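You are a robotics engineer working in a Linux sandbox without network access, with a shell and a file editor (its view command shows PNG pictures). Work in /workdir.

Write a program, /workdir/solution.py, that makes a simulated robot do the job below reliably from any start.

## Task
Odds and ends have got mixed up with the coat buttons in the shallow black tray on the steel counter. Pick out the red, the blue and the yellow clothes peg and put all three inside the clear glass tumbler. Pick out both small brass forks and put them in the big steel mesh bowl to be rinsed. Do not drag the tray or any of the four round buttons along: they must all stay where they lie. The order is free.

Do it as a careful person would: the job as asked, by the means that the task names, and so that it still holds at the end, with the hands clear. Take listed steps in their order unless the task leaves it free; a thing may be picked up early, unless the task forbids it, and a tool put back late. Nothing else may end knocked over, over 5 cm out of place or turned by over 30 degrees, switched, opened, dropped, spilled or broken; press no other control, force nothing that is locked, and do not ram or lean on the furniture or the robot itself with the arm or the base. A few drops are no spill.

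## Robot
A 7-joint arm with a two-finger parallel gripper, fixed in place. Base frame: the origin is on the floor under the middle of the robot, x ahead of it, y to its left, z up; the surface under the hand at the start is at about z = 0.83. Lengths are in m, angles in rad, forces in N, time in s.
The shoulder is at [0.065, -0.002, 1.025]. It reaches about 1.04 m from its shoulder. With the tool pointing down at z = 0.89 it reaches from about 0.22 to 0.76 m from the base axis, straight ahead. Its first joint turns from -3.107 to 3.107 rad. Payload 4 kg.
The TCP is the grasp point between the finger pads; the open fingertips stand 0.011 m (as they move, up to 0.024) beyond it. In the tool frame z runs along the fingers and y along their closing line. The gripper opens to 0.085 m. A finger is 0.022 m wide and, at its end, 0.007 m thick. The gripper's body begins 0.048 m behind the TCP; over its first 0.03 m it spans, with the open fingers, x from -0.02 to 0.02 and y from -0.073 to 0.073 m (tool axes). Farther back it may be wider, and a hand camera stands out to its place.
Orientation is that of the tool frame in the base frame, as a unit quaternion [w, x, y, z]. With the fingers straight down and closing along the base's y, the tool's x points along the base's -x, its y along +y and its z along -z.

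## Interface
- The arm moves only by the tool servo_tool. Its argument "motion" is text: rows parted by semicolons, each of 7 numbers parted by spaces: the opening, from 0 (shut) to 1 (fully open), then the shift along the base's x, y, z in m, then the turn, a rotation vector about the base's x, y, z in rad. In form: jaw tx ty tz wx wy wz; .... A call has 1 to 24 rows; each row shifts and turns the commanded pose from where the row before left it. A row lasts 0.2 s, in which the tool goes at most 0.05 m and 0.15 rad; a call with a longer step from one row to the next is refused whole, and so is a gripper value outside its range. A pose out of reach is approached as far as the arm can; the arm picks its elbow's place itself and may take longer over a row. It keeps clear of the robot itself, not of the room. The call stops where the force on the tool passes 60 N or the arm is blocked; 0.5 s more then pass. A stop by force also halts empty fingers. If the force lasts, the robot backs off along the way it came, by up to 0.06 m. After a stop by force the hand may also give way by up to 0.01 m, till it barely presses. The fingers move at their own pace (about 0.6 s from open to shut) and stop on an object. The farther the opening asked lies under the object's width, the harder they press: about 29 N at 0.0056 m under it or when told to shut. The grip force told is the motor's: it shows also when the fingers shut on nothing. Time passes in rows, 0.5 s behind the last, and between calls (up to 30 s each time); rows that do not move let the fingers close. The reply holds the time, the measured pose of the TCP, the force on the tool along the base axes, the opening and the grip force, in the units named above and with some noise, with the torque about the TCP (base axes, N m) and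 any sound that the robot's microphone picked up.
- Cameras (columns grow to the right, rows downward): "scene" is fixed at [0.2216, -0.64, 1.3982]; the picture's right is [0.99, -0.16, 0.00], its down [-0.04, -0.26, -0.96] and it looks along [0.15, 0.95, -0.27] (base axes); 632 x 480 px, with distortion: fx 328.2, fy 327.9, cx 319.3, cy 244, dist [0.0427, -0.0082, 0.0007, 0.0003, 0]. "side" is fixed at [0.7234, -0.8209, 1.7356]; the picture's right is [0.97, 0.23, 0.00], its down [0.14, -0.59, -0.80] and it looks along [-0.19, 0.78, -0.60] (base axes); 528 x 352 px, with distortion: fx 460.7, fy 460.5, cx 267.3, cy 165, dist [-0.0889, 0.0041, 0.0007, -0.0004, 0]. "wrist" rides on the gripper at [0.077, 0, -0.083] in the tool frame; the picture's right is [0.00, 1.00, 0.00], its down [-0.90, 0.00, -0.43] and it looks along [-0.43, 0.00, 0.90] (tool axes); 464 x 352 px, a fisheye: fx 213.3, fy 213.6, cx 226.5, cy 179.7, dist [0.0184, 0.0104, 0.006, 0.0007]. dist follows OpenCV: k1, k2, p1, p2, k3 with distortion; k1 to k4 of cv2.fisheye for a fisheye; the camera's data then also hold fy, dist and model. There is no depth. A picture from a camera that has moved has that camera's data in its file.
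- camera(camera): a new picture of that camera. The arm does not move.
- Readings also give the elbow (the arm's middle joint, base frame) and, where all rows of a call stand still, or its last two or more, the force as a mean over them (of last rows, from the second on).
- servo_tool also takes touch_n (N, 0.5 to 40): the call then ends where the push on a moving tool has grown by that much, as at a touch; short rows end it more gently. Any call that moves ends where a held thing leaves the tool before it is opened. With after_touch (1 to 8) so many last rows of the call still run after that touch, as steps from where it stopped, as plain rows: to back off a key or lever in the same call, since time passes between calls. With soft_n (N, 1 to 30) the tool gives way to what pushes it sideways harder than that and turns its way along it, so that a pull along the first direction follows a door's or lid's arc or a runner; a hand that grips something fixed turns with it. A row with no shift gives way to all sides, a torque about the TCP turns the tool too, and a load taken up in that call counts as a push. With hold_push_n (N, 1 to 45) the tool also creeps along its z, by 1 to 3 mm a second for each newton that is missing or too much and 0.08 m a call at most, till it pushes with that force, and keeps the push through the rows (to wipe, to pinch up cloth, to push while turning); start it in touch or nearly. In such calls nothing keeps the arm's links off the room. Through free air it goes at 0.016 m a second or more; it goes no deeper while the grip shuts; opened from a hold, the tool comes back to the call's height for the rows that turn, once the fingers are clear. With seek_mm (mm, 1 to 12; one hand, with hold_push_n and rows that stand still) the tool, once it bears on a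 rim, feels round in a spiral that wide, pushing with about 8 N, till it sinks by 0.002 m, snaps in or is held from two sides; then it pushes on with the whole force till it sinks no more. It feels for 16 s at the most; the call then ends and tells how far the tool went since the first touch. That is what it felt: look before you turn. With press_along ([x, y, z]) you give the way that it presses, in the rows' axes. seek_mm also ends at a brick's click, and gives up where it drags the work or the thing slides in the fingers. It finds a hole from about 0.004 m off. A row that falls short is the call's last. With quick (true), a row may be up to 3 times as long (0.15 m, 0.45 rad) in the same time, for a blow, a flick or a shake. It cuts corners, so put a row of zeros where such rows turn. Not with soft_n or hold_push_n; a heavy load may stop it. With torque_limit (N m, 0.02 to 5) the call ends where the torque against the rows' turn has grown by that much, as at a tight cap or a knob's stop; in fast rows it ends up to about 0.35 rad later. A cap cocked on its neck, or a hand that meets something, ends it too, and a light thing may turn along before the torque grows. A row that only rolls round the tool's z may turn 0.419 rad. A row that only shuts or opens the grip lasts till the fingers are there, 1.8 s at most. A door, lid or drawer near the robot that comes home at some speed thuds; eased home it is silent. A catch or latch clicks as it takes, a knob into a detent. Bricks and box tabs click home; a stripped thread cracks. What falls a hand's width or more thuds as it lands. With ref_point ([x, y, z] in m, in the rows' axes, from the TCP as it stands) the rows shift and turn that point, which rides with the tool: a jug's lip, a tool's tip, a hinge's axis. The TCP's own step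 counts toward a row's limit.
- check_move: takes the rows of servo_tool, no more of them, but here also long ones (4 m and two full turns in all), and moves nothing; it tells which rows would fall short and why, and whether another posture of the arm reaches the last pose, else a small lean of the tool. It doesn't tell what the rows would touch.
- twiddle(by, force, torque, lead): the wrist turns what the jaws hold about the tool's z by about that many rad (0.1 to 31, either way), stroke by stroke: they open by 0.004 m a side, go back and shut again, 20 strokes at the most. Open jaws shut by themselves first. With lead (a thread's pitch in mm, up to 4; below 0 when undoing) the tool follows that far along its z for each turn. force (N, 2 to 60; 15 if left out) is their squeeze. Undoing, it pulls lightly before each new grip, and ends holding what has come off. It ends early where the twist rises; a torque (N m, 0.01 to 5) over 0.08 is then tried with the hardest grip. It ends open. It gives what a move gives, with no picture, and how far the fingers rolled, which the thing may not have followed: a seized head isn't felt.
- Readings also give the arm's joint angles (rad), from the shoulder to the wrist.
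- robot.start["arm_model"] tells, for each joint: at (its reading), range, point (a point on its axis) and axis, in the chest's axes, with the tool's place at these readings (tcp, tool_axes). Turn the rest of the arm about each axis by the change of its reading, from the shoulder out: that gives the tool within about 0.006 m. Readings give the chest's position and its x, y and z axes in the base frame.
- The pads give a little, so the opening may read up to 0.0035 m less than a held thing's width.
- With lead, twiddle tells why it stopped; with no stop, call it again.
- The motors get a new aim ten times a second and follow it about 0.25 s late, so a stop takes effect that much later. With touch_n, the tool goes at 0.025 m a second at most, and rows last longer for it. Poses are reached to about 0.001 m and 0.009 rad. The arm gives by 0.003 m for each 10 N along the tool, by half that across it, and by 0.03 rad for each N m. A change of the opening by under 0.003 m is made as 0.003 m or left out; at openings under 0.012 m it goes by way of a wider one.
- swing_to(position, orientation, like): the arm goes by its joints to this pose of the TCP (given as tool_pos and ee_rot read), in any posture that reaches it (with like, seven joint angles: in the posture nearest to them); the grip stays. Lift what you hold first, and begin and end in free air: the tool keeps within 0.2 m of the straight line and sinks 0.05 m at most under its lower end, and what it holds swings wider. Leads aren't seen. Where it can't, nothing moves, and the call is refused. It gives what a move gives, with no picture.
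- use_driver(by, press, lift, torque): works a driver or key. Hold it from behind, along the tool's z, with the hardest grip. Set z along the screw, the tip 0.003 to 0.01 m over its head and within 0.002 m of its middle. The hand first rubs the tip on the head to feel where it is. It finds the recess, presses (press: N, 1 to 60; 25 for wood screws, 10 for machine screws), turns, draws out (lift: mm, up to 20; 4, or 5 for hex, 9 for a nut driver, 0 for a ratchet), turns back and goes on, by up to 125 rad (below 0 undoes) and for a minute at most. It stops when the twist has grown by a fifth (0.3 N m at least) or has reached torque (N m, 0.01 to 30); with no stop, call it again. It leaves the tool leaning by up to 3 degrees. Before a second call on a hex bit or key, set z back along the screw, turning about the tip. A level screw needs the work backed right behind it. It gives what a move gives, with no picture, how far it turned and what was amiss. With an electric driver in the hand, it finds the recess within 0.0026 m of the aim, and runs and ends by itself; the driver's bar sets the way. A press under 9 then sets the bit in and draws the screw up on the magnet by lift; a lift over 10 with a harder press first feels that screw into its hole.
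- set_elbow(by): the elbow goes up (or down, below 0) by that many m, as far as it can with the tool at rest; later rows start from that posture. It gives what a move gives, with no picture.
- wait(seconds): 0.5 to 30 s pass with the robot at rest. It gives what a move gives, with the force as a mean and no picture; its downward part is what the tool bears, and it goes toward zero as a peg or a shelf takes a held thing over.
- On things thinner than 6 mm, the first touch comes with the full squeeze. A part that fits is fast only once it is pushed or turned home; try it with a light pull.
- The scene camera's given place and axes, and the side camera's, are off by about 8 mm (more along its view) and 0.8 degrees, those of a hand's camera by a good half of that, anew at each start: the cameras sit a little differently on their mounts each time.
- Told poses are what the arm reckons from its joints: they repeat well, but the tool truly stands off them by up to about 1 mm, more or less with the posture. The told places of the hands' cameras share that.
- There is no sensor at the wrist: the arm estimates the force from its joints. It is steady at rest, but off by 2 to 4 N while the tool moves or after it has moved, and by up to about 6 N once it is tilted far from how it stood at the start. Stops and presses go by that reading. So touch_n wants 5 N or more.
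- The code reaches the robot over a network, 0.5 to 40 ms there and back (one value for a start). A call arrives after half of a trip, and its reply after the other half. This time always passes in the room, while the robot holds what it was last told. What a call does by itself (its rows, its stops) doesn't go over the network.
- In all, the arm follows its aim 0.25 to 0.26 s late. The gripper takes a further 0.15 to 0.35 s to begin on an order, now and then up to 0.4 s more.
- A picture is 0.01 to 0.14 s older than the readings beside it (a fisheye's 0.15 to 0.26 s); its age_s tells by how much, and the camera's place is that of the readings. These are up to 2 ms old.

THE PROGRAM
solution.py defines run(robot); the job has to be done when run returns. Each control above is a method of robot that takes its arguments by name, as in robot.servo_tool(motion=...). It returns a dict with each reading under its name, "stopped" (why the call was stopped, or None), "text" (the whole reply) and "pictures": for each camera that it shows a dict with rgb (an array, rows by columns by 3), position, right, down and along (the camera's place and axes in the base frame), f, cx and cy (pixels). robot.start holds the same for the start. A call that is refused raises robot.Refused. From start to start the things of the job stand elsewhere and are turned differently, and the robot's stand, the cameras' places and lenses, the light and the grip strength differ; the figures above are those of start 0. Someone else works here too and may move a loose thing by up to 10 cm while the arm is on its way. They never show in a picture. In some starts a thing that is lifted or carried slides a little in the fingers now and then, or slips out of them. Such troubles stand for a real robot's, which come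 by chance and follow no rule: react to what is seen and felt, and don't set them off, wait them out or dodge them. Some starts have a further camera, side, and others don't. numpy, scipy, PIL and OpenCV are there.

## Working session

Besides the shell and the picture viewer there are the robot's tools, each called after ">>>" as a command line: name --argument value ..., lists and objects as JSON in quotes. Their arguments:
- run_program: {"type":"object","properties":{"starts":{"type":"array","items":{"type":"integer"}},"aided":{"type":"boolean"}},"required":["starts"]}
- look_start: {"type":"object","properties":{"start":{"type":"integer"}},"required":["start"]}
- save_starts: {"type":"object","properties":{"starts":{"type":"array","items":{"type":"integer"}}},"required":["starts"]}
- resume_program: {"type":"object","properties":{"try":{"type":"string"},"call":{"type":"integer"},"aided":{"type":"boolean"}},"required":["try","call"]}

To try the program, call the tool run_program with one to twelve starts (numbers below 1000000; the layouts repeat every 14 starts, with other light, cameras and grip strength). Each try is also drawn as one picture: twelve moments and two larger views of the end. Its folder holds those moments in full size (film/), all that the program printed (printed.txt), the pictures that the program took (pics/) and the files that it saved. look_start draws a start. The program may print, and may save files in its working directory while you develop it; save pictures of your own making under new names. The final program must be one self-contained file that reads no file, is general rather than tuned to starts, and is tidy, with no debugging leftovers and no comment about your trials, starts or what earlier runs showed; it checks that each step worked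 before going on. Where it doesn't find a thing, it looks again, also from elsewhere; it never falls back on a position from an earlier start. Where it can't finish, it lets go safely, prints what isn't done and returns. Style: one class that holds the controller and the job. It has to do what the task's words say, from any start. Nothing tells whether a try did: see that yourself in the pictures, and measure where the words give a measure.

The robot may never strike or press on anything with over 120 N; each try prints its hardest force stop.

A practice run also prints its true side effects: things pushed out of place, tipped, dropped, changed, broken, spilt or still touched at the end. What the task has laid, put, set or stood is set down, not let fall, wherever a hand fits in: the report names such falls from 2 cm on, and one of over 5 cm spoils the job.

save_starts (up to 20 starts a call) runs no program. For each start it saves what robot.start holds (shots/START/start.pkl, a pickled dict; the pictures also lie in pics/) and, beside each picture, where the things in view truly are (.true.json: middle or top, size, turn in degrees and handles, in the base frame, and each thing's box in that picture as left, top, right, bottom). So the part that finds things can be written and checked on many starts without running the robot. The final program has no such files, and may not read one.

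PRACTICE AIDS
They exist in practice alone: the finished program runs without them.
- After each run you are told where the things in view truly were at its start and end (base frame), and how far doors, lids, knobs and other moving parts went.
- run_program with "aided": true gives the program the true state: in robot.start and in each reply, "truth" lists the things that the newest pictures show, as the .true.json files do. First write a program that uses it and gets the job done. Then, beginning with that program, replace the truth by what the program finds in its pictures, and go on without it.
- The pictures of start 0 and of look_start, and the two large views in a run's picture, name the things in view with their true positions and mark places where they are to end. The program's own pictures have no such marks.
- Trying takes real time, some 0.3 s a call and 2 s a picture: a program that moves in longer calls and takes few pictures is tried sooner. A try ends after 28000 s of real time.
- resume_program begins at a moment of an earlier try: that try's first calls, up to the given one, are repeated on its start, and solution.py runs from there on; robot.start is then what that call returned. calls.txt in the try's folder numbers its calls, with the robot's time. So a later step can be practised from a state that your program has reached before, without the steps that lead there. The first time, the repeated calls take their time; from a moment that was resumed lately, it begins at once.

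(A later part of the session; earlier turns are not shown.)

```bash
cd /workdir && ls -la . dev runs && cat dev/p1_vision.py
```

```text
.:
total 36
drwxr-xr-x  7 agent agent 4096 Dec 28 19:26 .
drwxr-xr-x 22 root  root  4096 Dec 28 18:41 ..
drwxr-xr-x  3 agent agent 4096 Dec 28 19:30 dev
drwxr-xr-x  2 agent agent 4096 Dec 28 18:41 pics
drwxr-xr-x 19 agent agent 4096 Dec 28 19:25 runs
drwxr-xr-x 22 agent agent 4096 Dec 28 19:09 shots
-rw-r--r--  1 agent agent 1749 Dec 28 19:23 solution.py
drwxr-xr-x  3 agent agent 4096 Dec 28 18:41 start0

dev:
total 214408
drwxr-xr-x 3 agent agent      4096 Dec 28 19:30 .
drwxr-xr-x 7 agent agent      4096 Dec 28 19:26 ..
drwxr-xr-x 2 agent agent      4096 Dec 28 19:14 __pycache__
-rw-r--r-- 1 agent agent 203895234 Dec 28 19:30 cal.pkl
-rw-r--r-- 1 agent agent       421 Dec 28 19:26 data.py
-rw-r--r-- 1 agent agent      4731 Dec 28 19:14 lib.py
-rw-r--r-- 1 agent agent   2306644 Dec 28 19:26 m.png
-rw-r--r-- 1 agent agent   3588865 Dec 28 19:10 m_scene.png
-rw-r--r-- 1 agent agent   3578817 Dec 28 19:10 m_side.png
-rw-r--r-- 1 agent agent   3276765 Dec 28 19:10 m_wrist.png
-rw-r--r-- 1 agent agent       718 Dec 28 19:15 mont.py
-rw-r--r-- 1 agent agent     20116 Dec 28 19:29 p1_vision.py
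-rw-r--r-- 1 agent agent      1432 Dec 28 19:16 t1.py
-rw-r--r-- 1 agent agent       854 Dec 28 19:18 t2.py
-rw-r--r-- 1 agent agent      1216 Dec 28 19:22 t3.py
-rw-r--r-- 1 agent agent       269 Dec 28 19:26 t4.py
-rw-r--r-- 1 agent agent      1679 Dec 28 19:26 t5.py
-rw-r--r-- 1 agent agent      1131 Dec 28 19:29 t6.py
-rw-r--r-- 1 agent agent   1022800 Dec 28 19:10 z1.png
-rw-r--r-- 1 agent agent   1796455 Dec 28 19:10 z2.png

runs:
total 76
drwxr-xr-x 19 agent agent 4096 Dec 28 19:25 .
drwxr-xr-x  7 agent agent 4096 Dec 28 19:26 ..
drwxr-xr-x  4 agent agent 4096 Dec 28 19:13 002_start1
drwxr-xr-x  4 agent agent 4096 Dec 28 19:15 003_start1
drwxr-xr-x  4 agent agent 4096 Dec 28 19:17 004_start1
drwxr-xr-x  4 agent agent 4096 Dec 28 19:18 005_start1
drwxr-xr-x  4 agent agent 4096 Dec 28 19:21 006_start1
drwxr-xr-x  4 agent agent 4096 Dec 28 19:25 007_start0
drwxr-xr-x  4 agent agent 4096 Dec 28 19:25 007_start10
drwxr-xr-x  4 agent agent 4096 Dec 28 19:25 007_start11
drwxr-xr-x  4 agent agent 4096 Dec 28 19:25 007_start12
drwxr-xr-x  4 agent agent 4096 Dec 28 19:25 007_start2
drwxr-xr-x  4 agent agent 4096 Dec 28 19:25 007_start3
drwxr-xr-x  4 agent agent 4096 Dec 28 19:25 007_start4
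drwxr-xr-x  4 agent agent 4096 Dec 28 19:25 007_start5
drwxr-xr-x  4 agent agent 4096 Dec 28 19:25 007_start6
drwxr-xr-x  4 agent agent 4096 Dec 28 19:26 007_start7
drwxr-xr-x  4 agent agent 4096 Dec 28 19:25 007_start8
drwxr-xr-x  4 agent agent 4096 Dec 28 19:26 007_start9
"""Sort the clothes pegs into the glass tumbler and the brass forks into the mesh bowl.

The tray is found in the fixed cameras' pictures; everything else is measured with the
hand camera, whose mount is calibrated on the coat buttons. A peg is longer than the
tumbler is wide, so it is taken by its nose with the hand tilted and let in upright.
"""
from collections import namedtuple

import cv2
import numpy as np
from scipy.optimize import least_squares
from scipy.spatial.transform import Rotation

UP = np.array([0.0, 0.0, 1.0])

# Sizes of the things, in m. Heights count from the counter.
COUNTER_Z = 0.83
TRAY_HALF = np.array([0.16, 0.12])
TRAY_FLOOR, TRAY_RIM = 0.004, 0.025
BOWL_RADIUS, BOWL_FOOT_RADIUS, BOWL_FLOOR, BOWL_RIM = 0.15, 0.085, 0.005, 0.126
GLASS_RADIUS, GLASS_FOOT_RADIUS, GLASS_RIM = 0.030, 0.025, 0.11
PEG_LENGTH, PEG_NOSE, PEG_TAILS, PEG_THICK = 0.072, 0.006, 0.026, 0.011
FORK_LENGTH, FORK_WIDTH, FORK_THICK = 0.12, 0.01, 0.004
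BUTTON_RADIUS, BUTTON_THICK = 0.015, 0.006

# Colours: lowest and highest hue in degrees, least saturation, least chroma.
COLOURS = {
    "red": (-16, 12, 0.36, 0.10),
    "blue": (200, 228, 0.33, 0.11),
    "yellow": (45, 64, 0.42, 0.12),
    "brass": (28, 46, 0.22, 0.08),
    "green": (105, 160, 0.22, 0.07),
}
PEGS = ("blue", "yellow", "red")

# The hand, in tool axes.
FINGER_TIP = 0.024
PAD_HALF = 0.011
FULL_OPENING = 0.085
CAMERA_PLACE = np.array([0.077, 0.0, -0.083])

# A pose of the tool. Heading is the way its camera side faces; a positive tilt
# points the fingers that way.
Pose = namedtuple("Pose", "place heading tilt")
# A small thing lying about. For a peg the heading runs from the nose to the tails.
Thing = namedtuple("Thing", "kind place heading length width")


class Setback(Exception):
    """A step did not work; the job looks afresh and tries again."""


# ---------------------------------------------------------------- geometry

def wrap(angle):
    return (angle + np.pi) % (2 * np.pi) - np.pi


def ahead(heading):
    return np.array([np.cos(heading), np.sin(heading), 0.0])


def left_of(heading):
    return ahead(heading + np.pi / 2)


def at_height(place, z):
    return np.array([place[0], place[1], z])


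def gap(a, b):
    """Horizontal distance between places."""
    return np.linalg.norm(np.asarray(a)[..., :2] - np.asarray(b)[..., :2], axis=-1)


def tool_axes(heading, tilt):
    x = np.cos(tilt) * ahead(heading) + np.sin(tilt) * UP
    z = np.sin(tilt) * ahead(heading) - np.cos(tilt) * UP
    return np.column_stack([x, -left_of(heading), z])


def spin(vector):
    return cv2.Rodrigues(np.asarray(vector, float))[0]


def spin_vector(matrix):
    return Rotation.from_matrix(matrix).as_rotvec()


def square_grid(centre, half, step):
    """Points of a level grid, as rows by columns by 3; columns run along x."""
    ticks = np.arange(-round(half / step), round(half / step) + 1) * step
    x, y = np.meshgrid(ticks, ticks)
    return np.stack([x, y, np.zeros_like(x)], -1) + centre


def finger_reach(opening):
    """How far the fingertips stand beyond the TCP; they swing back as they open."""
    link = 0.057
    return FINGER_TIP - link + np.sqrt(link ** 2 - (opening / 2 - 0.005) ** 2)


def hand_blocks(opening):
    """The hand as blocks in tool axes, each given by its eight corners."""
    def block(x, front_y, front_z, back_y, back_z):
        return np.array([[(a, b, z) for a in x for b in y]
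                         for y, z in ((front_y, front_z), (back_y, back_z))])

    half, tip = opening / 2, finger_reach(opening)
    pad, backing = (half, half + 0.0075), (half, half + 0.0135)
    finger = [block((-PAD_HALF, PAD_HALF), pad, tip, pad, tip - 0.039),
              block((-0.008, 0.008), backing, tip - 0.008, backing, tip - 0.044),
              block((-0.02, 0.02), (half, half + 0.033), tip - 0.041, (0.005, 0.073), -0.07)]
    body = [block((-0.02, 0.02), (-0.073, 0.073), -0.07, (-0.04, 0.04), -0.108),
            block((-0.055, -0.02), (-0.02, 0.02), -0.087, (-0.02, 0.02), -0.124),
            block((0.04, 0.1), (-0.016, 0.016), -0.086, (-0.016, 0.016), -0.125),
            block((0.03, 0.083), (-0.048, 0.048), -0.146, (-0.048, 0.048), -0.173),
            block((-0.037, 0.037), (-0.037, 0.037), -0.108, (-0.037, 0.037), -0.27)]
    return finger + [b * [1, -1, 1] for b in finger] + body


def hand_points(opening):
    """Points that fill the hand's blocks, in tool axes."""
    def fill(a, b, count):
        return np.concatenate([a + (b - a) * k for k in np.linspace(0, 1, count)])

    points = []
    for block in hand_blocks(opening):
        edges = fill(block[:1], block[1:], 8)
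        points.append(fill(fill(edges[:, 0], edges[:, 1], 3), fill(edges[:, 2], edges[:, 3], 3), 4))
    return np.concatenate(points)


# ---------------------------------------------------------------- pictures

def develop(picture):
    """A picture with its colour cast taken out, and what is needed to measure in it."""
    rgb = picture["rgb"].astype(np.float32) / 255
    pixels = rgb[(rgb.max(-1) < 0.92) & (rgb.min(-1) > 0.2)]
    gain = np.ones(3, np.float32)
    for spread in (0.3, 0.2, 0.12):
        greys = pixels[np.ptp(pixels * gain, axis=1) < spread * pixels.max(1)]
        if len(greys) > 500:
            gain = 1 / np.median(greys / greys.mean(1, keepdims=True), axis=0)
    view = dict(picture, rgb=rgb * gain, seen=np.ones(rgb.shape[:2], np.uint8),
                position=np.array(picture["position"], float),
                axes=np.column_stack([picture["right"], picture["down"], picture["along"]]))
    if view.get("model") == "fisheye":
        rows, columns = np.indices(rgb.shape[:2])
        view["seen"][np.hypot(columns - view["cx"], rows - view["cy"]) > 1.07 * view["f"]] = 0
    return view


def remounted(view, mount):
    """The view with its camera shifted and turned by mount, in the camera's own axes."""
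    return dict(view, position=view["position"] + view["axes"] @ mount[:3],
                axes=view["axes"] @ spin(mount[3:]))


def project(view, points):
    """Pixels of points in the base frame; those behind the camera land far outside."""
    x, y, z = np.moveaxis((points - view["position"]) @ view["axes"], -1, 0)
    k = view.get("dist", np.zeros(5))
    if view.get("model") == "fisheye":
        radius = np.hypot(x, y) + 1e-9
        angle = np.minimum(np.arctan2(radius, z), 1.7)
        scale = angle * np.polyval([k[3], k[2], k[1], k[0], 1], angle ** 2) / radius
        u, v = x * scale, y * scale
    else:
        depth = np.maximum(z, 0.5 * np.hypot(x, y) + 1e-6)
        x, y = x / depth, y / depth
        r2 = x * x + y * y
        scale = np.polyval([k[4], k[1], k[0], 1], r2)
        u = x * scale + 2 * k[2] * x * y + k[3] * (r2 + 2 * x * x)
        v = y * scale + 2 * k[3] * x * y + k[2] * (r2 + 2 * y * y)
    return np.stack([view["f"] * u + view["cx"], view.get("fy", view["f"]) * v + view["cy"]], -1)


def sample(image, pixels):
    """Image values at pixels, which come as rows by columns by 2."""
    return cv2.remap(image, pixels.astype(np.float32), None, cv2.INTER_LINEAR)


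def rectify(view, points):
    """Colours at a grid of points, and which of the points the view shows."""
    pixels = project(view, points)
    return sample(view["rgb"], pixels), sample(view["seen"], pixels) > 0


def coloured(rgb, colour, strictness=1.0):
    """Mask of the pixels that have one of COLOURS."""
    low, high, saturation, chroma = COLOURS[colour]
    h, s, v = np.moveaxis(cv2.cvtColor(rgb, cv2.COLOR_RGB2HSV), -1, 0)
    return ((h - low) % 360 < high - low) & (s > saturation * strictness) & (s * v > chroma * strictness)


def disc(radius):
    return cv2.getStructuringElement(cv2.MORPH_ELLIPSE, (2 * radius + 1,) * 2)


def blobs(mask, join, least):
    """Masks of the patches in mask with at least so many pixels, bridging small gaps."""
    count, labels = cv2.connectedComponents(cv2.dilate(mask.astype(np.uint8), disc(join)))
    sizes = np.bincount(labels[mask], minlength=count)
    return [mask & (labels == label) for label in range(1, count) if sizes[label] >= least]


def peaks(score, apart, count):
    """Indices of the highest local maxima of a score map, best first."""
    tops = np.argwhere(score >= cv2.dilate(score, disc(apart)))
    return [tuple(top) for top in tops[np.argsort(-score[tuple(tops.T)])[:count]]]


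def climb(score, start, step, least):
    """Pattern search for the maximum of score, which takes an array of candidates."""
    best, step = np.array(start, float), np.array(step, float)
    moves = np.stack(np.meshgrid(*[np.arange(-2, 3)] * len(best)), -1).reshape(-1, len(best))
    while True:
        candidates = best + moves * step
        values = score(candidates)
        best = candidates[np.argmax(values)]
        if step[0] <= least:
            return best, values.max()
        step = step / 2


# ---------------------------------------------------------------- the tray and what lies about

def tray_candidates(views, counter):
    """Dark rectangles of the tray's size with its colours inside: (place, heading), best first."""
    step = 0.005
    points = square_grid(np.array([0.1, 0.0, counter + TRAY_FLOOR]), 0.95, step)
    window = square_grid(np.zeros(3), 0.24, step)
    headings = np.radians(np.arange(0, 180, 6))
    total = np.zeros((len(headings),) + points.shape[:2], np.float32)
    for view in views:
        rgb, seen = rectify(view, points)
        dark = (seen & (rgb.max(-1) < 0.36)).astype(np.float32)
        light = seen.astype(np.float32) - dark
        on_dark = cv2.blur(dark, (15, 15)) > 0.45
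        colours = sum(cv2.dilate((coloured(rgb, colour, 0.8) & seen & on_dark).astype(np.uint8), disc(22))
                      for colour in COLOURS)
        for score, heading in zip(total, headings):
            outside = (np.abs(window @ tool_axes(heading, 0)[:, :2]) - TRAY_HALF).max(-1)
            inner, ring = outside < 0, (outside > 0.015) & (outside < 0.045)
            fill, border = (cv2.filter2D(image, -1, (mask / mask.sum()).astype(np.float32))
                            for image, mask in ((dark, inner), (light, ring)))
            score += (fill * border * (colours + 1) / (len(COLOURS) + 1)) ** 2
    best = total.max(0)
    return [(points[top], headings[total[:, top[0], top[1]].argmax()])
            for top in peaks(best, 20, 3) if best[top] > 0.03]


def fit_tray(view, place, heading, counter):
    """The tray's rim fitted to a view from above: place, heading and the share that fits."""
    along = np.linspace(-0.85, 0.85, 24)[:, None]
    sides = [(normal * TRAY_HALF + along * normal[::-1] * TRAY_HALF, np.tile(normal, (len(along), 1)))
             for normal in np.array([(1, 0), (0, 1), (-1, 0), (0, -1)])]
    rim, normals = (np.concatenate(part) @ [1, 1j] for part in zip(*sides))
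    brightness = np.log(cv2.GaussianBlur(view["rgb"].max(-1), (0, 0), 1.0) + 0.03)

    def contrast(candidates, reach):
        values = []
        for offset in (reach, -reach):
            flat = (candidates[:, :2] @ [1, 1j])[:, None] + (rim + offset * normals) * np.exp(1j * candidates[:, 2:])
            points = np.stack([flat.real, flat.imag, np.full(flat.shape, counter + TRAY_RIM)], -1)
            values.append(sample(brightness, project(view, points)))
        return np.tanh(values[0] - values[1]).mean(1)

    best = [place[0], place[1], heading]
    for reach, step in ((0.025, 0.016), (0.008, 0.004), (0.003, 0.002)):
        best, quality = climb(lambda candidates: contrast(candidates, reach), best, [step, step, 5 * step], step / 4)
    return at_height(best, counter), best[2], quality


def find_buttons(view, centre, counter):
    """Middles of the round light things that lie free on the dark tray."""
    step = 0.001
    points = square_grid(at_height(centre, counter + TRAY_FLOOR + BUTTON_THICK / 2), 0.2, step)
    rgb, seen = rectify(view, points)
    value = cv2.GaussianBlur(rgb.max(-1), (0, 0), 1.0)
    raised = cv2.morphologyEx(value, cv2.MORPH_TOPHAT, disc(22))
    solid = cv2.morphologyEx(cv2.morphologyEx(raised, cv2.MORPH_CLOSE, disc(3)), cv2.MORPH_OPEN, disc(10))
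    found = []
    for core in blobs(solid > 0.08, 0, 300):
        middle = points[core].mean(0)
        for _ in range(3):
            distance = gap(points, middle)
            near, around = distance < BUTTON_RADIUS + 0.005, np.abs(distance - BUTTON_RADIUS - 0.006) < 0.001
            ground, top = np.median(value[around]), np.median(value[distance < 0.012])
            weight = np.clip((value[near] - ground) / max(top - ground, 0.01) * 4 - 1, 0, 1)
            weight[distance[near] < 0.01] = 1
            middle = weight @ points[near] / weight.sum()
        radius = step * np.sqrt(weight.sum() / np.pi)
        if (top > ground + 0.08 and abs(radius - BUTTON_RADIUS - 0.001) < 0.0025 and seen[near].all()
                and np.percentile(value[around], 97) < (top + ground) / 2):
            found.append(middle)
    return found


def calibrate(views, centre, counter):
    """Mount error of the hand camera and height of the counter, from views of the buttons."""
    marks, sightings = [], []
    for view in views:
        for button in find_buttons(view, centre, counter):
            if not any(gap(button, mark) < 0.025 for mark in marks):
                marks.append(button)
            sightings.append((view, int(np.argmin(gap(marks, button))), project(view, button)))
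    if len(sightings) < 2 * len(marks) + 2:
        return None

    def misfit(x):
        z = counter + x[6] + TRAY_FLOOR + BUTTON_THICK / 2
        places = x[7:].reshape(-1, 2)
        errors = [project(remounted(view, x[:6]), at_height(places[index], z)) - pixel
                  for view, index, pixel in sightings]
        return np.concatenate([np.ravel(errors) / 0.5, x[:7] / ([0.005] * 3 + [0.008] * 3 + [0.01])])

    start = np.concatenate([np.zeros(7), np.array(marks)[:, :2].ravel()])
    fit = least_squares(misfit, start, loss="soft_l1", f_scale=1.5, x_scale=0.01)
    return fit.x[:6], counter + fit.x[6]


def outline_of(kind, points):
    """A thing's middle, heading, length and width from the points that it covers."""
    middle = points.mean(0)
    axis = np.linalg.eigh(np.cov((points - middle)[:, :2].T))[1][:, 1]
    heading = np.arctan2(axis[1], axis[0])
    along, across = (points - middle) @ ahead(heading), (points - middle) @ left_of(heading)
    first, last = np.percentile(along, [0.3, 99.7])
    ends = across[along < 0.7 * first + 0.3 * last], across[along > 0.3 * first + 0.7 * last]
    place = middle + ahead(heading) * (first + last) / 2
    if ends[0].std() > ends[1].std():
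        heading = wrap(heading + np.pi)
    return Thing(kind, place, heading, last - first, np.ptp(np.percentile(across, [1, 99])))


def strips(points, width, least):
    """Splits points into straight strips, for thin things that touch or cross."""
    found = []
    while len(points) >= least:
        best = np.zeros(len(points), bool)
        for heading in np.radians(np.arange(0, 180, 2)):
            across = points @ left_of(heading)
            ordered = np.sort(across)
            start = ordered[np.argmax(np.searchsorted(ordered, ordered + width) - np.arange(len(ordered)))]
            inside = (across >= start) & (across <= start + width)
            if inside.sum() > best.sum():
                best = inside
        if best.sum() < least:
            break
        found.append(points[best])
        points = points[~best]
    return found


def find_things(view, kind, centre, half, floor):
    """Pegs of one colour, or forks, that lie on a level floor within half of centre."""
    step = 0.001
    thickness = FORK_THICK if kind == "brass" else PEG_THICK
    points = square_grid(at_height(centre, floor + thickness / 2), half, step)
    rgb, seen = rectify(view, points)
    found = []
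    for blob in blobs(coloured(rgb, kind) & seen, 2, 300):
        if blob.sum() > 3500:
            continue
        if kind == "brass":
            whole = outline_of(kind, points[blob])
            parts = [points[blob]] if whole.width < 0.018 else strips(points[blob], 0.012, 450)
            things = [outline_of(kind, part) for part in parts]
            found += [thing for thing in things if 0.095 < thing.length < 0.14]
        else:
            thing = outline_of(kind, points[blob])
            if 0.055 < thing.length < 0.095 and 0.008 < thing.width < 0.045:
                found.append(thing)
    return found


# ---------------------------------------------------------------- the tumbler and the bowl

def edge_field(view):
    """Per pixel the doubled direction of the local edge, of length 1 where it stands out of the grain."""
    grey = cv2.GaussianBlur(np.sqrt(view["rgb"].mean(-1) + 0.02), (0, 0), 0.8)
    dx, dy = cv2.Scharr(grey, -1, 1, 0), cv2.Scharr(grey, -1, 0, 1)
    xx, xy, yy = (cv2.GaussianBlur(product, (0, 0), 1.0) for product in (dx * dx, dx * dy, dy * dy))
    seen = cv2.erode(view["seen"], disc(3))
    grain = np.percentile((xx + yy)[seen > 0], 30)
    return np.dstack([xx - yy, 2 * xy]) * (seen / (xx + yy + 4 * grain))[..., None].astype(np.float32)


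def line_support(view, field, points, tangents):
    """For each row of points, how well edges in the picture run along the tangents there."""
    pixels = project(view, points)
    run = (project(view, points + 1e-4 * tangents) - pixels) @ [1, 1j]
    expected = -(run / (np.abs(run) + 1e-12)) ** 2
    edge = sample(field, pixels) @ [1, 1j]
    agreement = (edge * expected.conj()).real / (np.abs(edge) + 1e-6)
    return (np.abs(edge) * (np.maximum(agreement, 0) ** 4 - 0.19)).mean(1) / 0.81


def ring_support(view, field, centres, radius, z, count):
    angles = np.linspace(0, 2 * np.pi, count, endpoint=False)
    spokes = np.array([ahead(angle) for angle in angles])
    return line_support(view, field, np.c_[centres[:, :2], np.full(len(centres), z)][:, None] + radius * spokes,
                        np.cross(UP, spokes))


def glass_support(view, field, centres, counter):
    """How well the outline of a tumbler standing at each of the centres shows in the view."""
    rim = ring_support(view, field, centres, GLASS_RADIUS, counter + GLASS_RIM, 40)
    foot = ring_support(view, field, centres, GLASS_FOOT_RADIUS, counter + 0.003, 24)
    feet = np.c_[centres[:, :2], np.full(len(centres), counter)]
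    towards = (view["position"] - feet)[:, :2] @ [1, 1j]
    flare = (GLASS_RADIUS - GLASS_FOOT_RADIUS) / GLASS_RIM
    graze = (GLASS_FOOT_RADIUS + flare * (view["position"][2] - counter)) / (np.abs(towards) + 1e-6)
    heights = np.linspace(0.01, GLASS_RIM - 0.01, 10)[:, None]
    sides = 0
    for sign in (1, -1):
        angle = np.angle(towards) + sign * np.arccos(np.minimum(graze, 1))
        spoke = np.c_[np.cos(angle), np.sin(angle), np.zeros(len(angle))][:, None]
        wall = UP + flare * spoke
        sides = sides + line_support(view, field, feet[:, None] + GLASS_FOOT_RADIUS * spoke + heights * wall, wall) / 2
    share = 0.3 * np.clip(2 * (1 - graze), 0, 1)
    return (1 - share) * (0.7 * rim + 0.3 * foot) + share * sides


def bowl_support(view, field, centres, counter):
    return ring_support(view, field, centres, BOWL_RADIUS - 0.003, counter + BOWL_RIM - 0.003, 90)


def find_round(views, support, centre, half, counter, count=1):
    """Places within half of centre where support is highest over the views: (place, score)."""
    fields = [edge_field(view) for view in views]

    def score(centres):
        return np.concatenate([
            np.mean([support(view, field, part, counter) for view, field in zip(views, fields)], axis=0)
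            for part in np.array_split(centres, len(centres) // 5000 + 1)])

    step = 0.002 if half < 0.08 else 0.004
    points = square_grid(at_height(centre, counter), half, step)
    scores = score(points.reshape(-1, 3)).reshape(points.shape[:2]).astype(np.float32)
    fits = [climb(score, points[top][:2], [step / 2] * 2, 0.0005) for top in peaks(scores, 5, count + 3)]
    return [(at_height(place, counter), value) for place, value in sorted(fits, key=lambda fit: -fit[1])[:count]]
```

```bash
cd /workdir && cat dev/lib.py dev/data.py dev/mont.py dev/t6.py && cat solution.py
```

```text
import numpy as np, cv2, pickle, os, time
from scipy.spatial.transform import Rotation as Rot
UP=np.array([0,0,1.])
def pose(r):
    return np.array(r['tool_pos']), Rot.from_quat(np.roll(r['ee_rot'],-1)).as_matrix()
def ori(h, tilt=0.0):
    d=np.array([np.cos(h),np.sin(h),0])
    z=np.sin(tilt)*d-np.cos(tilt)*UP; x=np.cos(tilt)*d+np.sin(tilt)*UP
    return np.column_stack([x,np.cross(z,x),z])
def wrap(a): return (a+np.pi)%(2*np.pi)-np.pi
def rodr(ax,a):
    K=np.array([[0,-ax[2],ax[1]],[ax[2],0,-ax[0]],[-ax[1],ax[0],0]])
    return np.eye(3)+np.sin(a)*K+(1-np.cos(a))*K@K
class Arm:
    def __init__(s,start):
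        m=start['arm_model']; s.q0=np.array(m['at']); s.lim=np.array(m['range'])
        c=np.array(start['chest position']); A=np.array(start['chest axes']).T
        s.pt=np.array(m['point'])@A.T+c; s.ax=np.array(m['axis'])@A.T
        s.ax/=np.linalg.norm(s.ax,axis=1)[:,None]
        s.tcp=A@np.array(m['tcp'])+c; s.R=A@np.array(m['tool_axes']).T
    def fk(s,q):
        R=np.eye(3); t=np.zeros(3); P=[];A=[]
        for i in range(7):
            P.append(R@s.pt[i]+t); A.append(R@s.ax[i])
            r=rodr(s.ax[i],q[i]-s.q0[i]); t=t+R@(s.pt[i]-r@s.pt[i]); R=R@r
        return R@s.tcp+t,R@s.R,np.array(P),np.array(A)
    def ik(s,p,R,q=None,q3=0.0):
        if q is None:
            az=np.arctan2(p[1],p[0]-0.06); h=np.arctan2(R[1,0],R[0,0])
            q=np.array([az,0.6,0,1.3,0,1.2,wrap(h-az)])
        q=np.array(q,float); q[2]=q3
        for it in range(60):
            p1,R1,P,A=s.fk(q)
            e=np.r_[p-p1,0.3*Rot.from_matrix(R@R1.T).as_rotvec()]
            if np.linalg.norm(e)<1e-4: return q,True
            J=np.vstack([np.cross(A,p1-P).T,0.3*A.T]); J[:,2]=0
            dq=J.T@np.linalg.solve(J@J.T+1e-4*np.eye(6),e)
            q+=dq*min(1,0.4/np.abs(dq).max())
        return q,False
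def project(c,P):
    P=np.asarray(P,float)-c['position']
    x,y,z=P@c['right'],P@c['down'],P@c['along']; k=c['dist']
    if c['model']=='fisheye':
        r=np.hypot(x,y)+1e-12; th=np.arctan2(r,z); t2=th*th
        sc=th*(1+t2*(k[0]+t2*(k[1]+t2*(k[2]+t2*k[3]))))/r
        u,v=x*sc,y*sc
    else:
        x=x/z;y=y/z; r2=x*x+y*y; sc=1+r2*(k[0]+r2*(k[1]+r2*k[4]))
        u=x*sc+2*k[2]*x*y+k[3]*(r2+2*x*x); v=y*sc+k[2]*(r2+2*y*y)+2*k[3]*x*y
    return np.stack([c['f']*u+c['cx'],c['fy']*v+c['cy']],-1)
def ortho(c,cen,z,half,res,h=0.0):
    g=np.arange(-half,half,res)+res/2
    a,b=np.meshgrid(g,-g)
    P=np.stack([cen[0]+a*np.cos(h)-b*np.sin(h),cen[1]+a*np.sin(h)+b*np.cos(h),np.full_like(a,z)],-1)
    uv=project(c,P).astype(np.float32)
    return cv2.remap(c['rgb'],uv[...,0],uv[...,1],cv2.INTER_CUBIC)
class X:
    def __init__(s,robot):
        s.r=robot; s.last=robot.start; s.jaw=1.0; s.log=[]; s.arm=Arm(robot.start) if 'arm_model' in robot.start else None
        s.T={}
        s.truth(robot.start)
    def truth(s,r):
        for t in r.get('truth',[]):
            n=t['name']
            if 'fork' in n:
                k=[m for m in ('fork0','fork1') if m in s.T and np.linalg.norm(np.array(s.T[m]['centre'])-t['centre'])<0.03]
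                n=k[0] if k else ('fork0' if 'fork0' not in s.T else 'fork1')
            s.T[n]=t
    def say(s,tag=''):
        r=s.last
        print(tag,r['t'],r['tool_pos'],'F',r['wrist_force'],'w',r['gripper_width'],r['grip_force'],'q',r['joint angles'],r['stopped'],[l for l in r['text'].split('\n') if l.split(':')[0] not in ('t','tool_pos','ee_rot','wrist_force','wrist_torque','gripper_width','grip_force','joint angles','elbow','chest position','chest axes',"joints allow a turn about the tool's z of")])
    def send(s,rows,**k):
        for i in range(0,len(rows),24):
            m=';'.join(' '.join('%.5f'%v for v in r) for r in rows[i:i+24])
            s.last=s.r.servo_tool(motion=m,**k)
            if s.last['stopped']: break
        s.say('mv')
    def go(s,p,R,step=0.045,turn=0.14,**k):
        p=np.array(p); p0,R0=pose(s.last)
        w=Rot.from_matrix(R@R0.T).as_rotvec(); d=p-p0
        n=int(max(1,np.ceil(np.linalg.norm(d)/step),np.ceil(np.linalg.norm(w)/turn)))
        s.send([[s.jaw,*(d/n),*(w/n)]]*n,**k)
        p1,R1=pose(s.last)
        print('   err',(p1-p).round(4),Rot.from_matrix(R1@R.T).as_rotvec().round(3))
    def grip(s,w,n=1):
        s.jaw=w/0.085; s.send([[s.jaw,0,0,0,0,0,0]]*n)
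    def swing(s,p,R):
        q,ok=s.arm.ik(np.array(p),R); print('ik',q.round(2),ok)
        s.last=s.r.swing_to(position=list(map(float,p)),orientation=list(map(float,np.roll(Rot.from_matrix(R).as_quat(),1))),like=list(map(float,q)))
        s.say('swing')
    def pic(s,tag,cam='wrist'):
        r=s.r.camera(camera=cam); s.log.append((tag,r)); s.truth(r); return r
    def save(s): pickle.dump(s.log,open('log.pkl','wb'))
import pickle,glob,numpy as np
S=[0,2,3,4,5,6,7,8,9,10,11,12]
def load(s):
    L=pickle.load(open(f'/workdir/runs/007_start{s}/log.pkl','rb'))
    T={}
    for t in L[0][3]:
        n=t['name']; T[n if n not in T else n+'2']=t
    h=np.radians(T['blue clothes peg']['yaw']); u=np.array([np.cos(h),np.sin(h),0]); v=np.array([-u[1],u[0],0])
    c=np.array(T['blue clothes peg']['centre'])+0.08*u+0.056*v
    return L,T,c,h
import sys,glob,cv2,numpy as np
def mont(ims,cols,out):
    H=max(i.shape[0] for i in ims); W=max(i.shape[1] for i in ims)
    ims=[cv2.copyMakeBorder(i,0,H-i.shape[0],0,W-i.shape[1],cv2.BORDER_CONSTANT) for i in ims]
    while len(ims)%cols: ims.append(np.zeros_like(ims[0]))
    cv2.imwrite(out,np.vstack([np.hstack(ims[i:i+cols]) for i in range(0,len(ims),cols)]))
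if __name__=='__main__':
    sc=float(sys.argv[1]); cols=int(sys.argv[2]); ims=[]
    for f in sys.argv[3:]:
        im=cv2.resize(cv2.imread(f),None,fx=sc,fy=sc,interpolation=cv2.INTER_CUBIC if sc>1 else cv2.INTER_AREA)
        cv2.putText(im,f.split('/')[-1][:-4],(3,14),0,0.5,(0,255,255),1); ims.append(im)
    mont(ims,cols,'/workdir/dev/m.png')
from p1_vision import *
from data import *
import time,pickle
np.set_printoptions(precision=1,suppress=True,linewidth=200)
def mask_hand(v,p,R,w):
    for b in hand_blocks(w)[:7]:
        px=project(v,b.reshape(-1,3)@R.T+p)
        cv2.fillConvexPoly(v['seen'],cv2.convexHull(px.astype(np.int32)),0)
cal={}
if __name__=='__main__':
  for s in S:
    L,T,c,h=load(s)
    V={}
    for t,p,po,_ in L:
        if 'wrist' in p:
            V[t]=develop(p['wrist']); mask_hand(V[t],*po,0.085)
    t0=time.time()
    views=[V[k] for k in ('over','c1','c2','c3')]
    m,z=calibrate(views,c,0.83)
    V={k:remounted(v,m) for k,v in V.items()}
    cal[s]=V
    B=np.array([t['centre'] for n,t in T.items() if 'button' in n])
    e=[[ (b-B[np.argmin(gap(B,b))])[:2] for b in find_buttons(V[k],c,z)] for k in ('over','c1','c2','c3')]
    pl,hh,q=fit_tray(V['over'],c+[0.02,-0.02,0],h+0.1,z)
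    print(s,m*1000,'z %.1f'%((z-.83)*1000),[len(a) for a in e],np.mean(np.concatenate(e),0)*1000,np.std(np.concatenate(e),0)*1000,'tray',(pl-c)[:2]*1000,'%.1f %.2f'%(np.degrees(hh-h),q),'%.1fs'%(time.time()-t0))
  pickle.dump(cal,open('cal.pkl','wb'))
import sys; sys.path.insert(0,'/workdir/dev')
from lib import *
CAM=np.array([0.077,0,-0.083])
def run(robot):
    x=X(robot); T=x.T
    g=np.array(T['glass tumbler']['centre']); b=np.array(T['mesh rinsing bowl']['centre'])
    h=np.radians(T['blue clothes peg']['yaw'])
    u=np.array([np.cos(h),np.sin(h),0]); v=np.cross(UP,u)
    c=np.array(T['blue clothes peg']['centre'])+0.08*u+0.056*v; c[2]=0
    out=[('start',robot.start['pictures'],pose(robot.start),robot.start['truth'])]
    cmd=[None,None]
    def view(tag,pos,dh,t,swing=False):
        R=ori(h+np.radians(dh),np.radians(t)); p=pos-R@CAM
        if swing: x.swing(p,R); cmd[:]=[p,R]; x.send([[1,0,0,0,0,0,0]])
        else:
            w=Rot.from_matrix(R@cmd[1].T).as_rotvec(); d=p-cmd[0]
            n=int(max(1,np.ceil(np.linalg.norm(d)/.045),np.ceil(np.linalg.norm(w)/.14)))
            x.send([[1,*(d/n),*(w/n)]]*n+[[1,0,0,0,0,0,0]]); cmd[:]=[p,R]
        p1,R1=pose(x.last); print('   err',(p1-p).round(4),Rot.from_matrix(R1@R.T).as_rotvec().round(3))
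        r=x.pic(tag); out.append((tag,r['pictures'],pose(x.last),r['truth']))
        return r
    view('over',c-0.04*u+1.18*UP,0,25,True)
    for cam in robot.start['pictures']:
        if cam!='wrist':
            r=x.pic('fix',cam); out.append(('fix',r['pictures'],pose(x.last),r['truth']))
    view('c1',c+0.02*u-0.06*v+1.09*UP,-70,5)
    view('c2',c-0.10*u-0.02*v+1.07*UP,20,45)
    view('c3',c-0.0*u+0.08*v+1.12*UP,60,10)
    view('bowl',c-0.04*u+0.2*v+1.2*UP,0,20)
    view('side',c-0.08*u-0.18*v+1.17*UP,0,30)
    g=np.array(T['glass tumbler']['centre']); g[2]=0
    az=np.degrees(np.arctan2(g[1],g[0]-0.06)-h)
    view('top',g+1.10*UP,az*0.6,25)
    x.send([[1,0,0,0,0,0,0]])
    pickle.dump(out,open('log.pkl','wb'))
```

```bash
cd /workdir && ls runs/007_start0 runs/007_start0/pics runs/006_start1 runs/006_start1/pics | head -90; python3 dev/mont.py 1 4 runs/007_start0/pics/*wrist.png; cat shots/0/pics/*wrist*.true.json 2>/dev/null | head -50; ls shots/0 shots/0/*
```

```text
runs/006_start1:
calls.txt
film
film.png
log.pkl
pics
printed.txt
solution.py

runs/006_start1/pics:
000_scene.json
000_scene.png
000_side.json
000_side.png
000_wrist.json
000_wrist.png
003_wrist.json
003_wrist.png
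006_wrist.json
006_wrist.png
008_wrist.json
008_wrist.png
009_side.json
009_side.png
012_wrist.json
012_wrist.png
014_wrist.json
014_wrist.png
015_side.json
015_side.png
019_wrist.json
019_wrist.png
020_side.json
020_side.png
022_wrist.json
022_wrist.png
023_side.json
023_side.png
025_wrist.json
025_wrist.png
026_side.json
026_side.png
032_wrist.json
032_wrist.png
035_wrist.json
035_wrist.png
036_side.json
036_side.png
038_wrist.json
038_wrist.png
040_wrist.json
040_wrist.png
041_side.json
041_side.png
045_wrist.json
045_wrist.png
046_side.json
046_side.png
048_wrist.json
048_wrist.png
049_side.json
049_side.png
051_wrist.json
051_wrist.png
053_side.json
053_side.png
059_wrist.json
059_wrist.png
061_wrist.json
061_wrist.png
062_side.json
062_side.png
064_wrist.json
064_wrist.png
067_wrist.json
067_wrist.png
068_side.json
068_side.png
071_wrist.json
071_wrist.png
072_side.json
072_side.png
075_wrist.json
075_wrist.png
076_side.json
076_side.png
078_wrist.json
078_wrist.png
079_side.json
079_side.png
{"time_s": 0.0, "things": [{"name": "red clothes peg", "centre": [0.494, 0.077, 0.839], "size": [0.072, 0.012, 0.011], "yaw": -45.0, "tilt": 0, "foot_top_z": [0.834, 0.845]}, {"name": "glass tumbler", "centre": [0.749, -0.06, 0.885], "size": [0.062, 0.059, 0.11], "yaw": -44.0, "tilt": 0, "foot_top_z": [0.83, 0.94]}, {"name": "blue clothes peg", "centre": [0.567, 0.013, 0.839], "size": [0.072, 0.012, 0.011], "yaw": 45.0, "tilt": 0, "foot_top_z": [0.834, 0.845]}, {"name": "yellow clothes peg", "centre": [0.613, 0.193, 0.839], "size": [0.072, 0.012, 0.011], "yaw": 45.0, "tilt": 0, "foot_top_z": [0.834, 0.845]}, {"name": "brass fruit fork", "centre": [0.672, 0.141, 0.836], "size": [0.12, 0.01, 0.004], "yaw": -15.0, "tilt": 0, "foot_top_z": [0.834, 0.838], "box": [167, 265, 176, 287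]}, {"name": "mesh rinsing bowl", "centre": [0.364, 0.293, 0.893], "size": [0.3, 0.3, 0.126], "yaw": -45.0, "tilt": 0, "foot_top_z": [0.83, 0.956], "box": [132, 135, 302, 274]}, {"name": "brass fruit fork", "centre": [0.583, 0.11, 0.836], "size": [0.12, 0.01, 0.004], "yaw": -45.0, "tilt": 0, "foot_top_z": [0.834, 0.838]}, {"name": "grey coat button", "centre": [0.506, 0.025, 0.837], "size": [0.03, 0.03, 0.006], "yaw": -45.0, "tilt": 0, "foot_top_z": [0.834, 0.84]}, {"name": "white coat button", "centre": [0.523, 0.12, 0.837], "size": [0.03, 0.03, 0.006], "yaw": -45.0, "tilt": 0, "foot_top_z": [0.834, 0.84]}, {"name": "brown coat button", "centre": [0.643, 0.099, 0.837], "size": [0.03, 0.03, 0.006], "yaw": -45.0, "tilt": 0, "foot_top_z": [0.834, 0.84], "box": [152, 265, 162, 273]}, {"name": "green coat button", "centre": [0.668, 0.194, 0.837], "size": [0.03, 0.03, 0.006], "yaw": -45.0, "tilt": 0, "foot_top_z": [0.834, 0.84], "box": [183, 272, 193, 280]}, {"name": "white stew pot lid", "centre": [0.237, 0.647, 1.026], "size": [0.228, 0.228, 0.06], "yaw": -40.0, "tilt": 0, "foot_top_z": [0.996, 1.056], "handles": [[0.237, 0.647, 1.049]], "box": [361, 84, 459, 226]}, {"name": "small brown pot lid", "centre": [0.53, 0.474, 1.072], "size": [0.128, 0.128, 0.04], "yaw": -45.0, "tilt": 0, "foot_top_z": [1.052, 1.092], "handles": [[0.53, 0.474, 1.085]], "box": [284, 297, 317, 322]}, {"name": "small brown pot", "centre": [0.53, 0.474, 1.006], "size": [0.196, 0.124, 0.1], "yaw": -45.0, "tilt": 0, "foot_top_z": [0.956, 1.056], "box": [270, 260, 327, 311]}, {"name": "back right burner knob", "centre": [0.034, 0.279, 0.804], "handles": [[0.029, 0.274, 0.804]], "moves": "turns", "axis": [0.71, 0.71, 0.0], "pivot": [0.04, 0.285, 0.804], "now": 0.0, "shut_open": [0.0, 160.0], "box": [203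, 26, 210, 33]}, {"name": "white stew pot", "centre": [0.237, 0.647, 0.948], "size": [0.296, 0.224, 0.105], "yaw": -40.0, "tilt": 0, "foot_top_z": [0.895, 1.0], "box": [337, 73, 465, 228]}]}shots/0/start.pkl

shots/0:
pics
start.pkl

shots/0/pics:
000_scene.json
000_scene.png
000_scene.true.json
000_side.json
000_side.png
000_side.true.json
000_wrist.json
000_wrist.png
000_wrist.true.json
```

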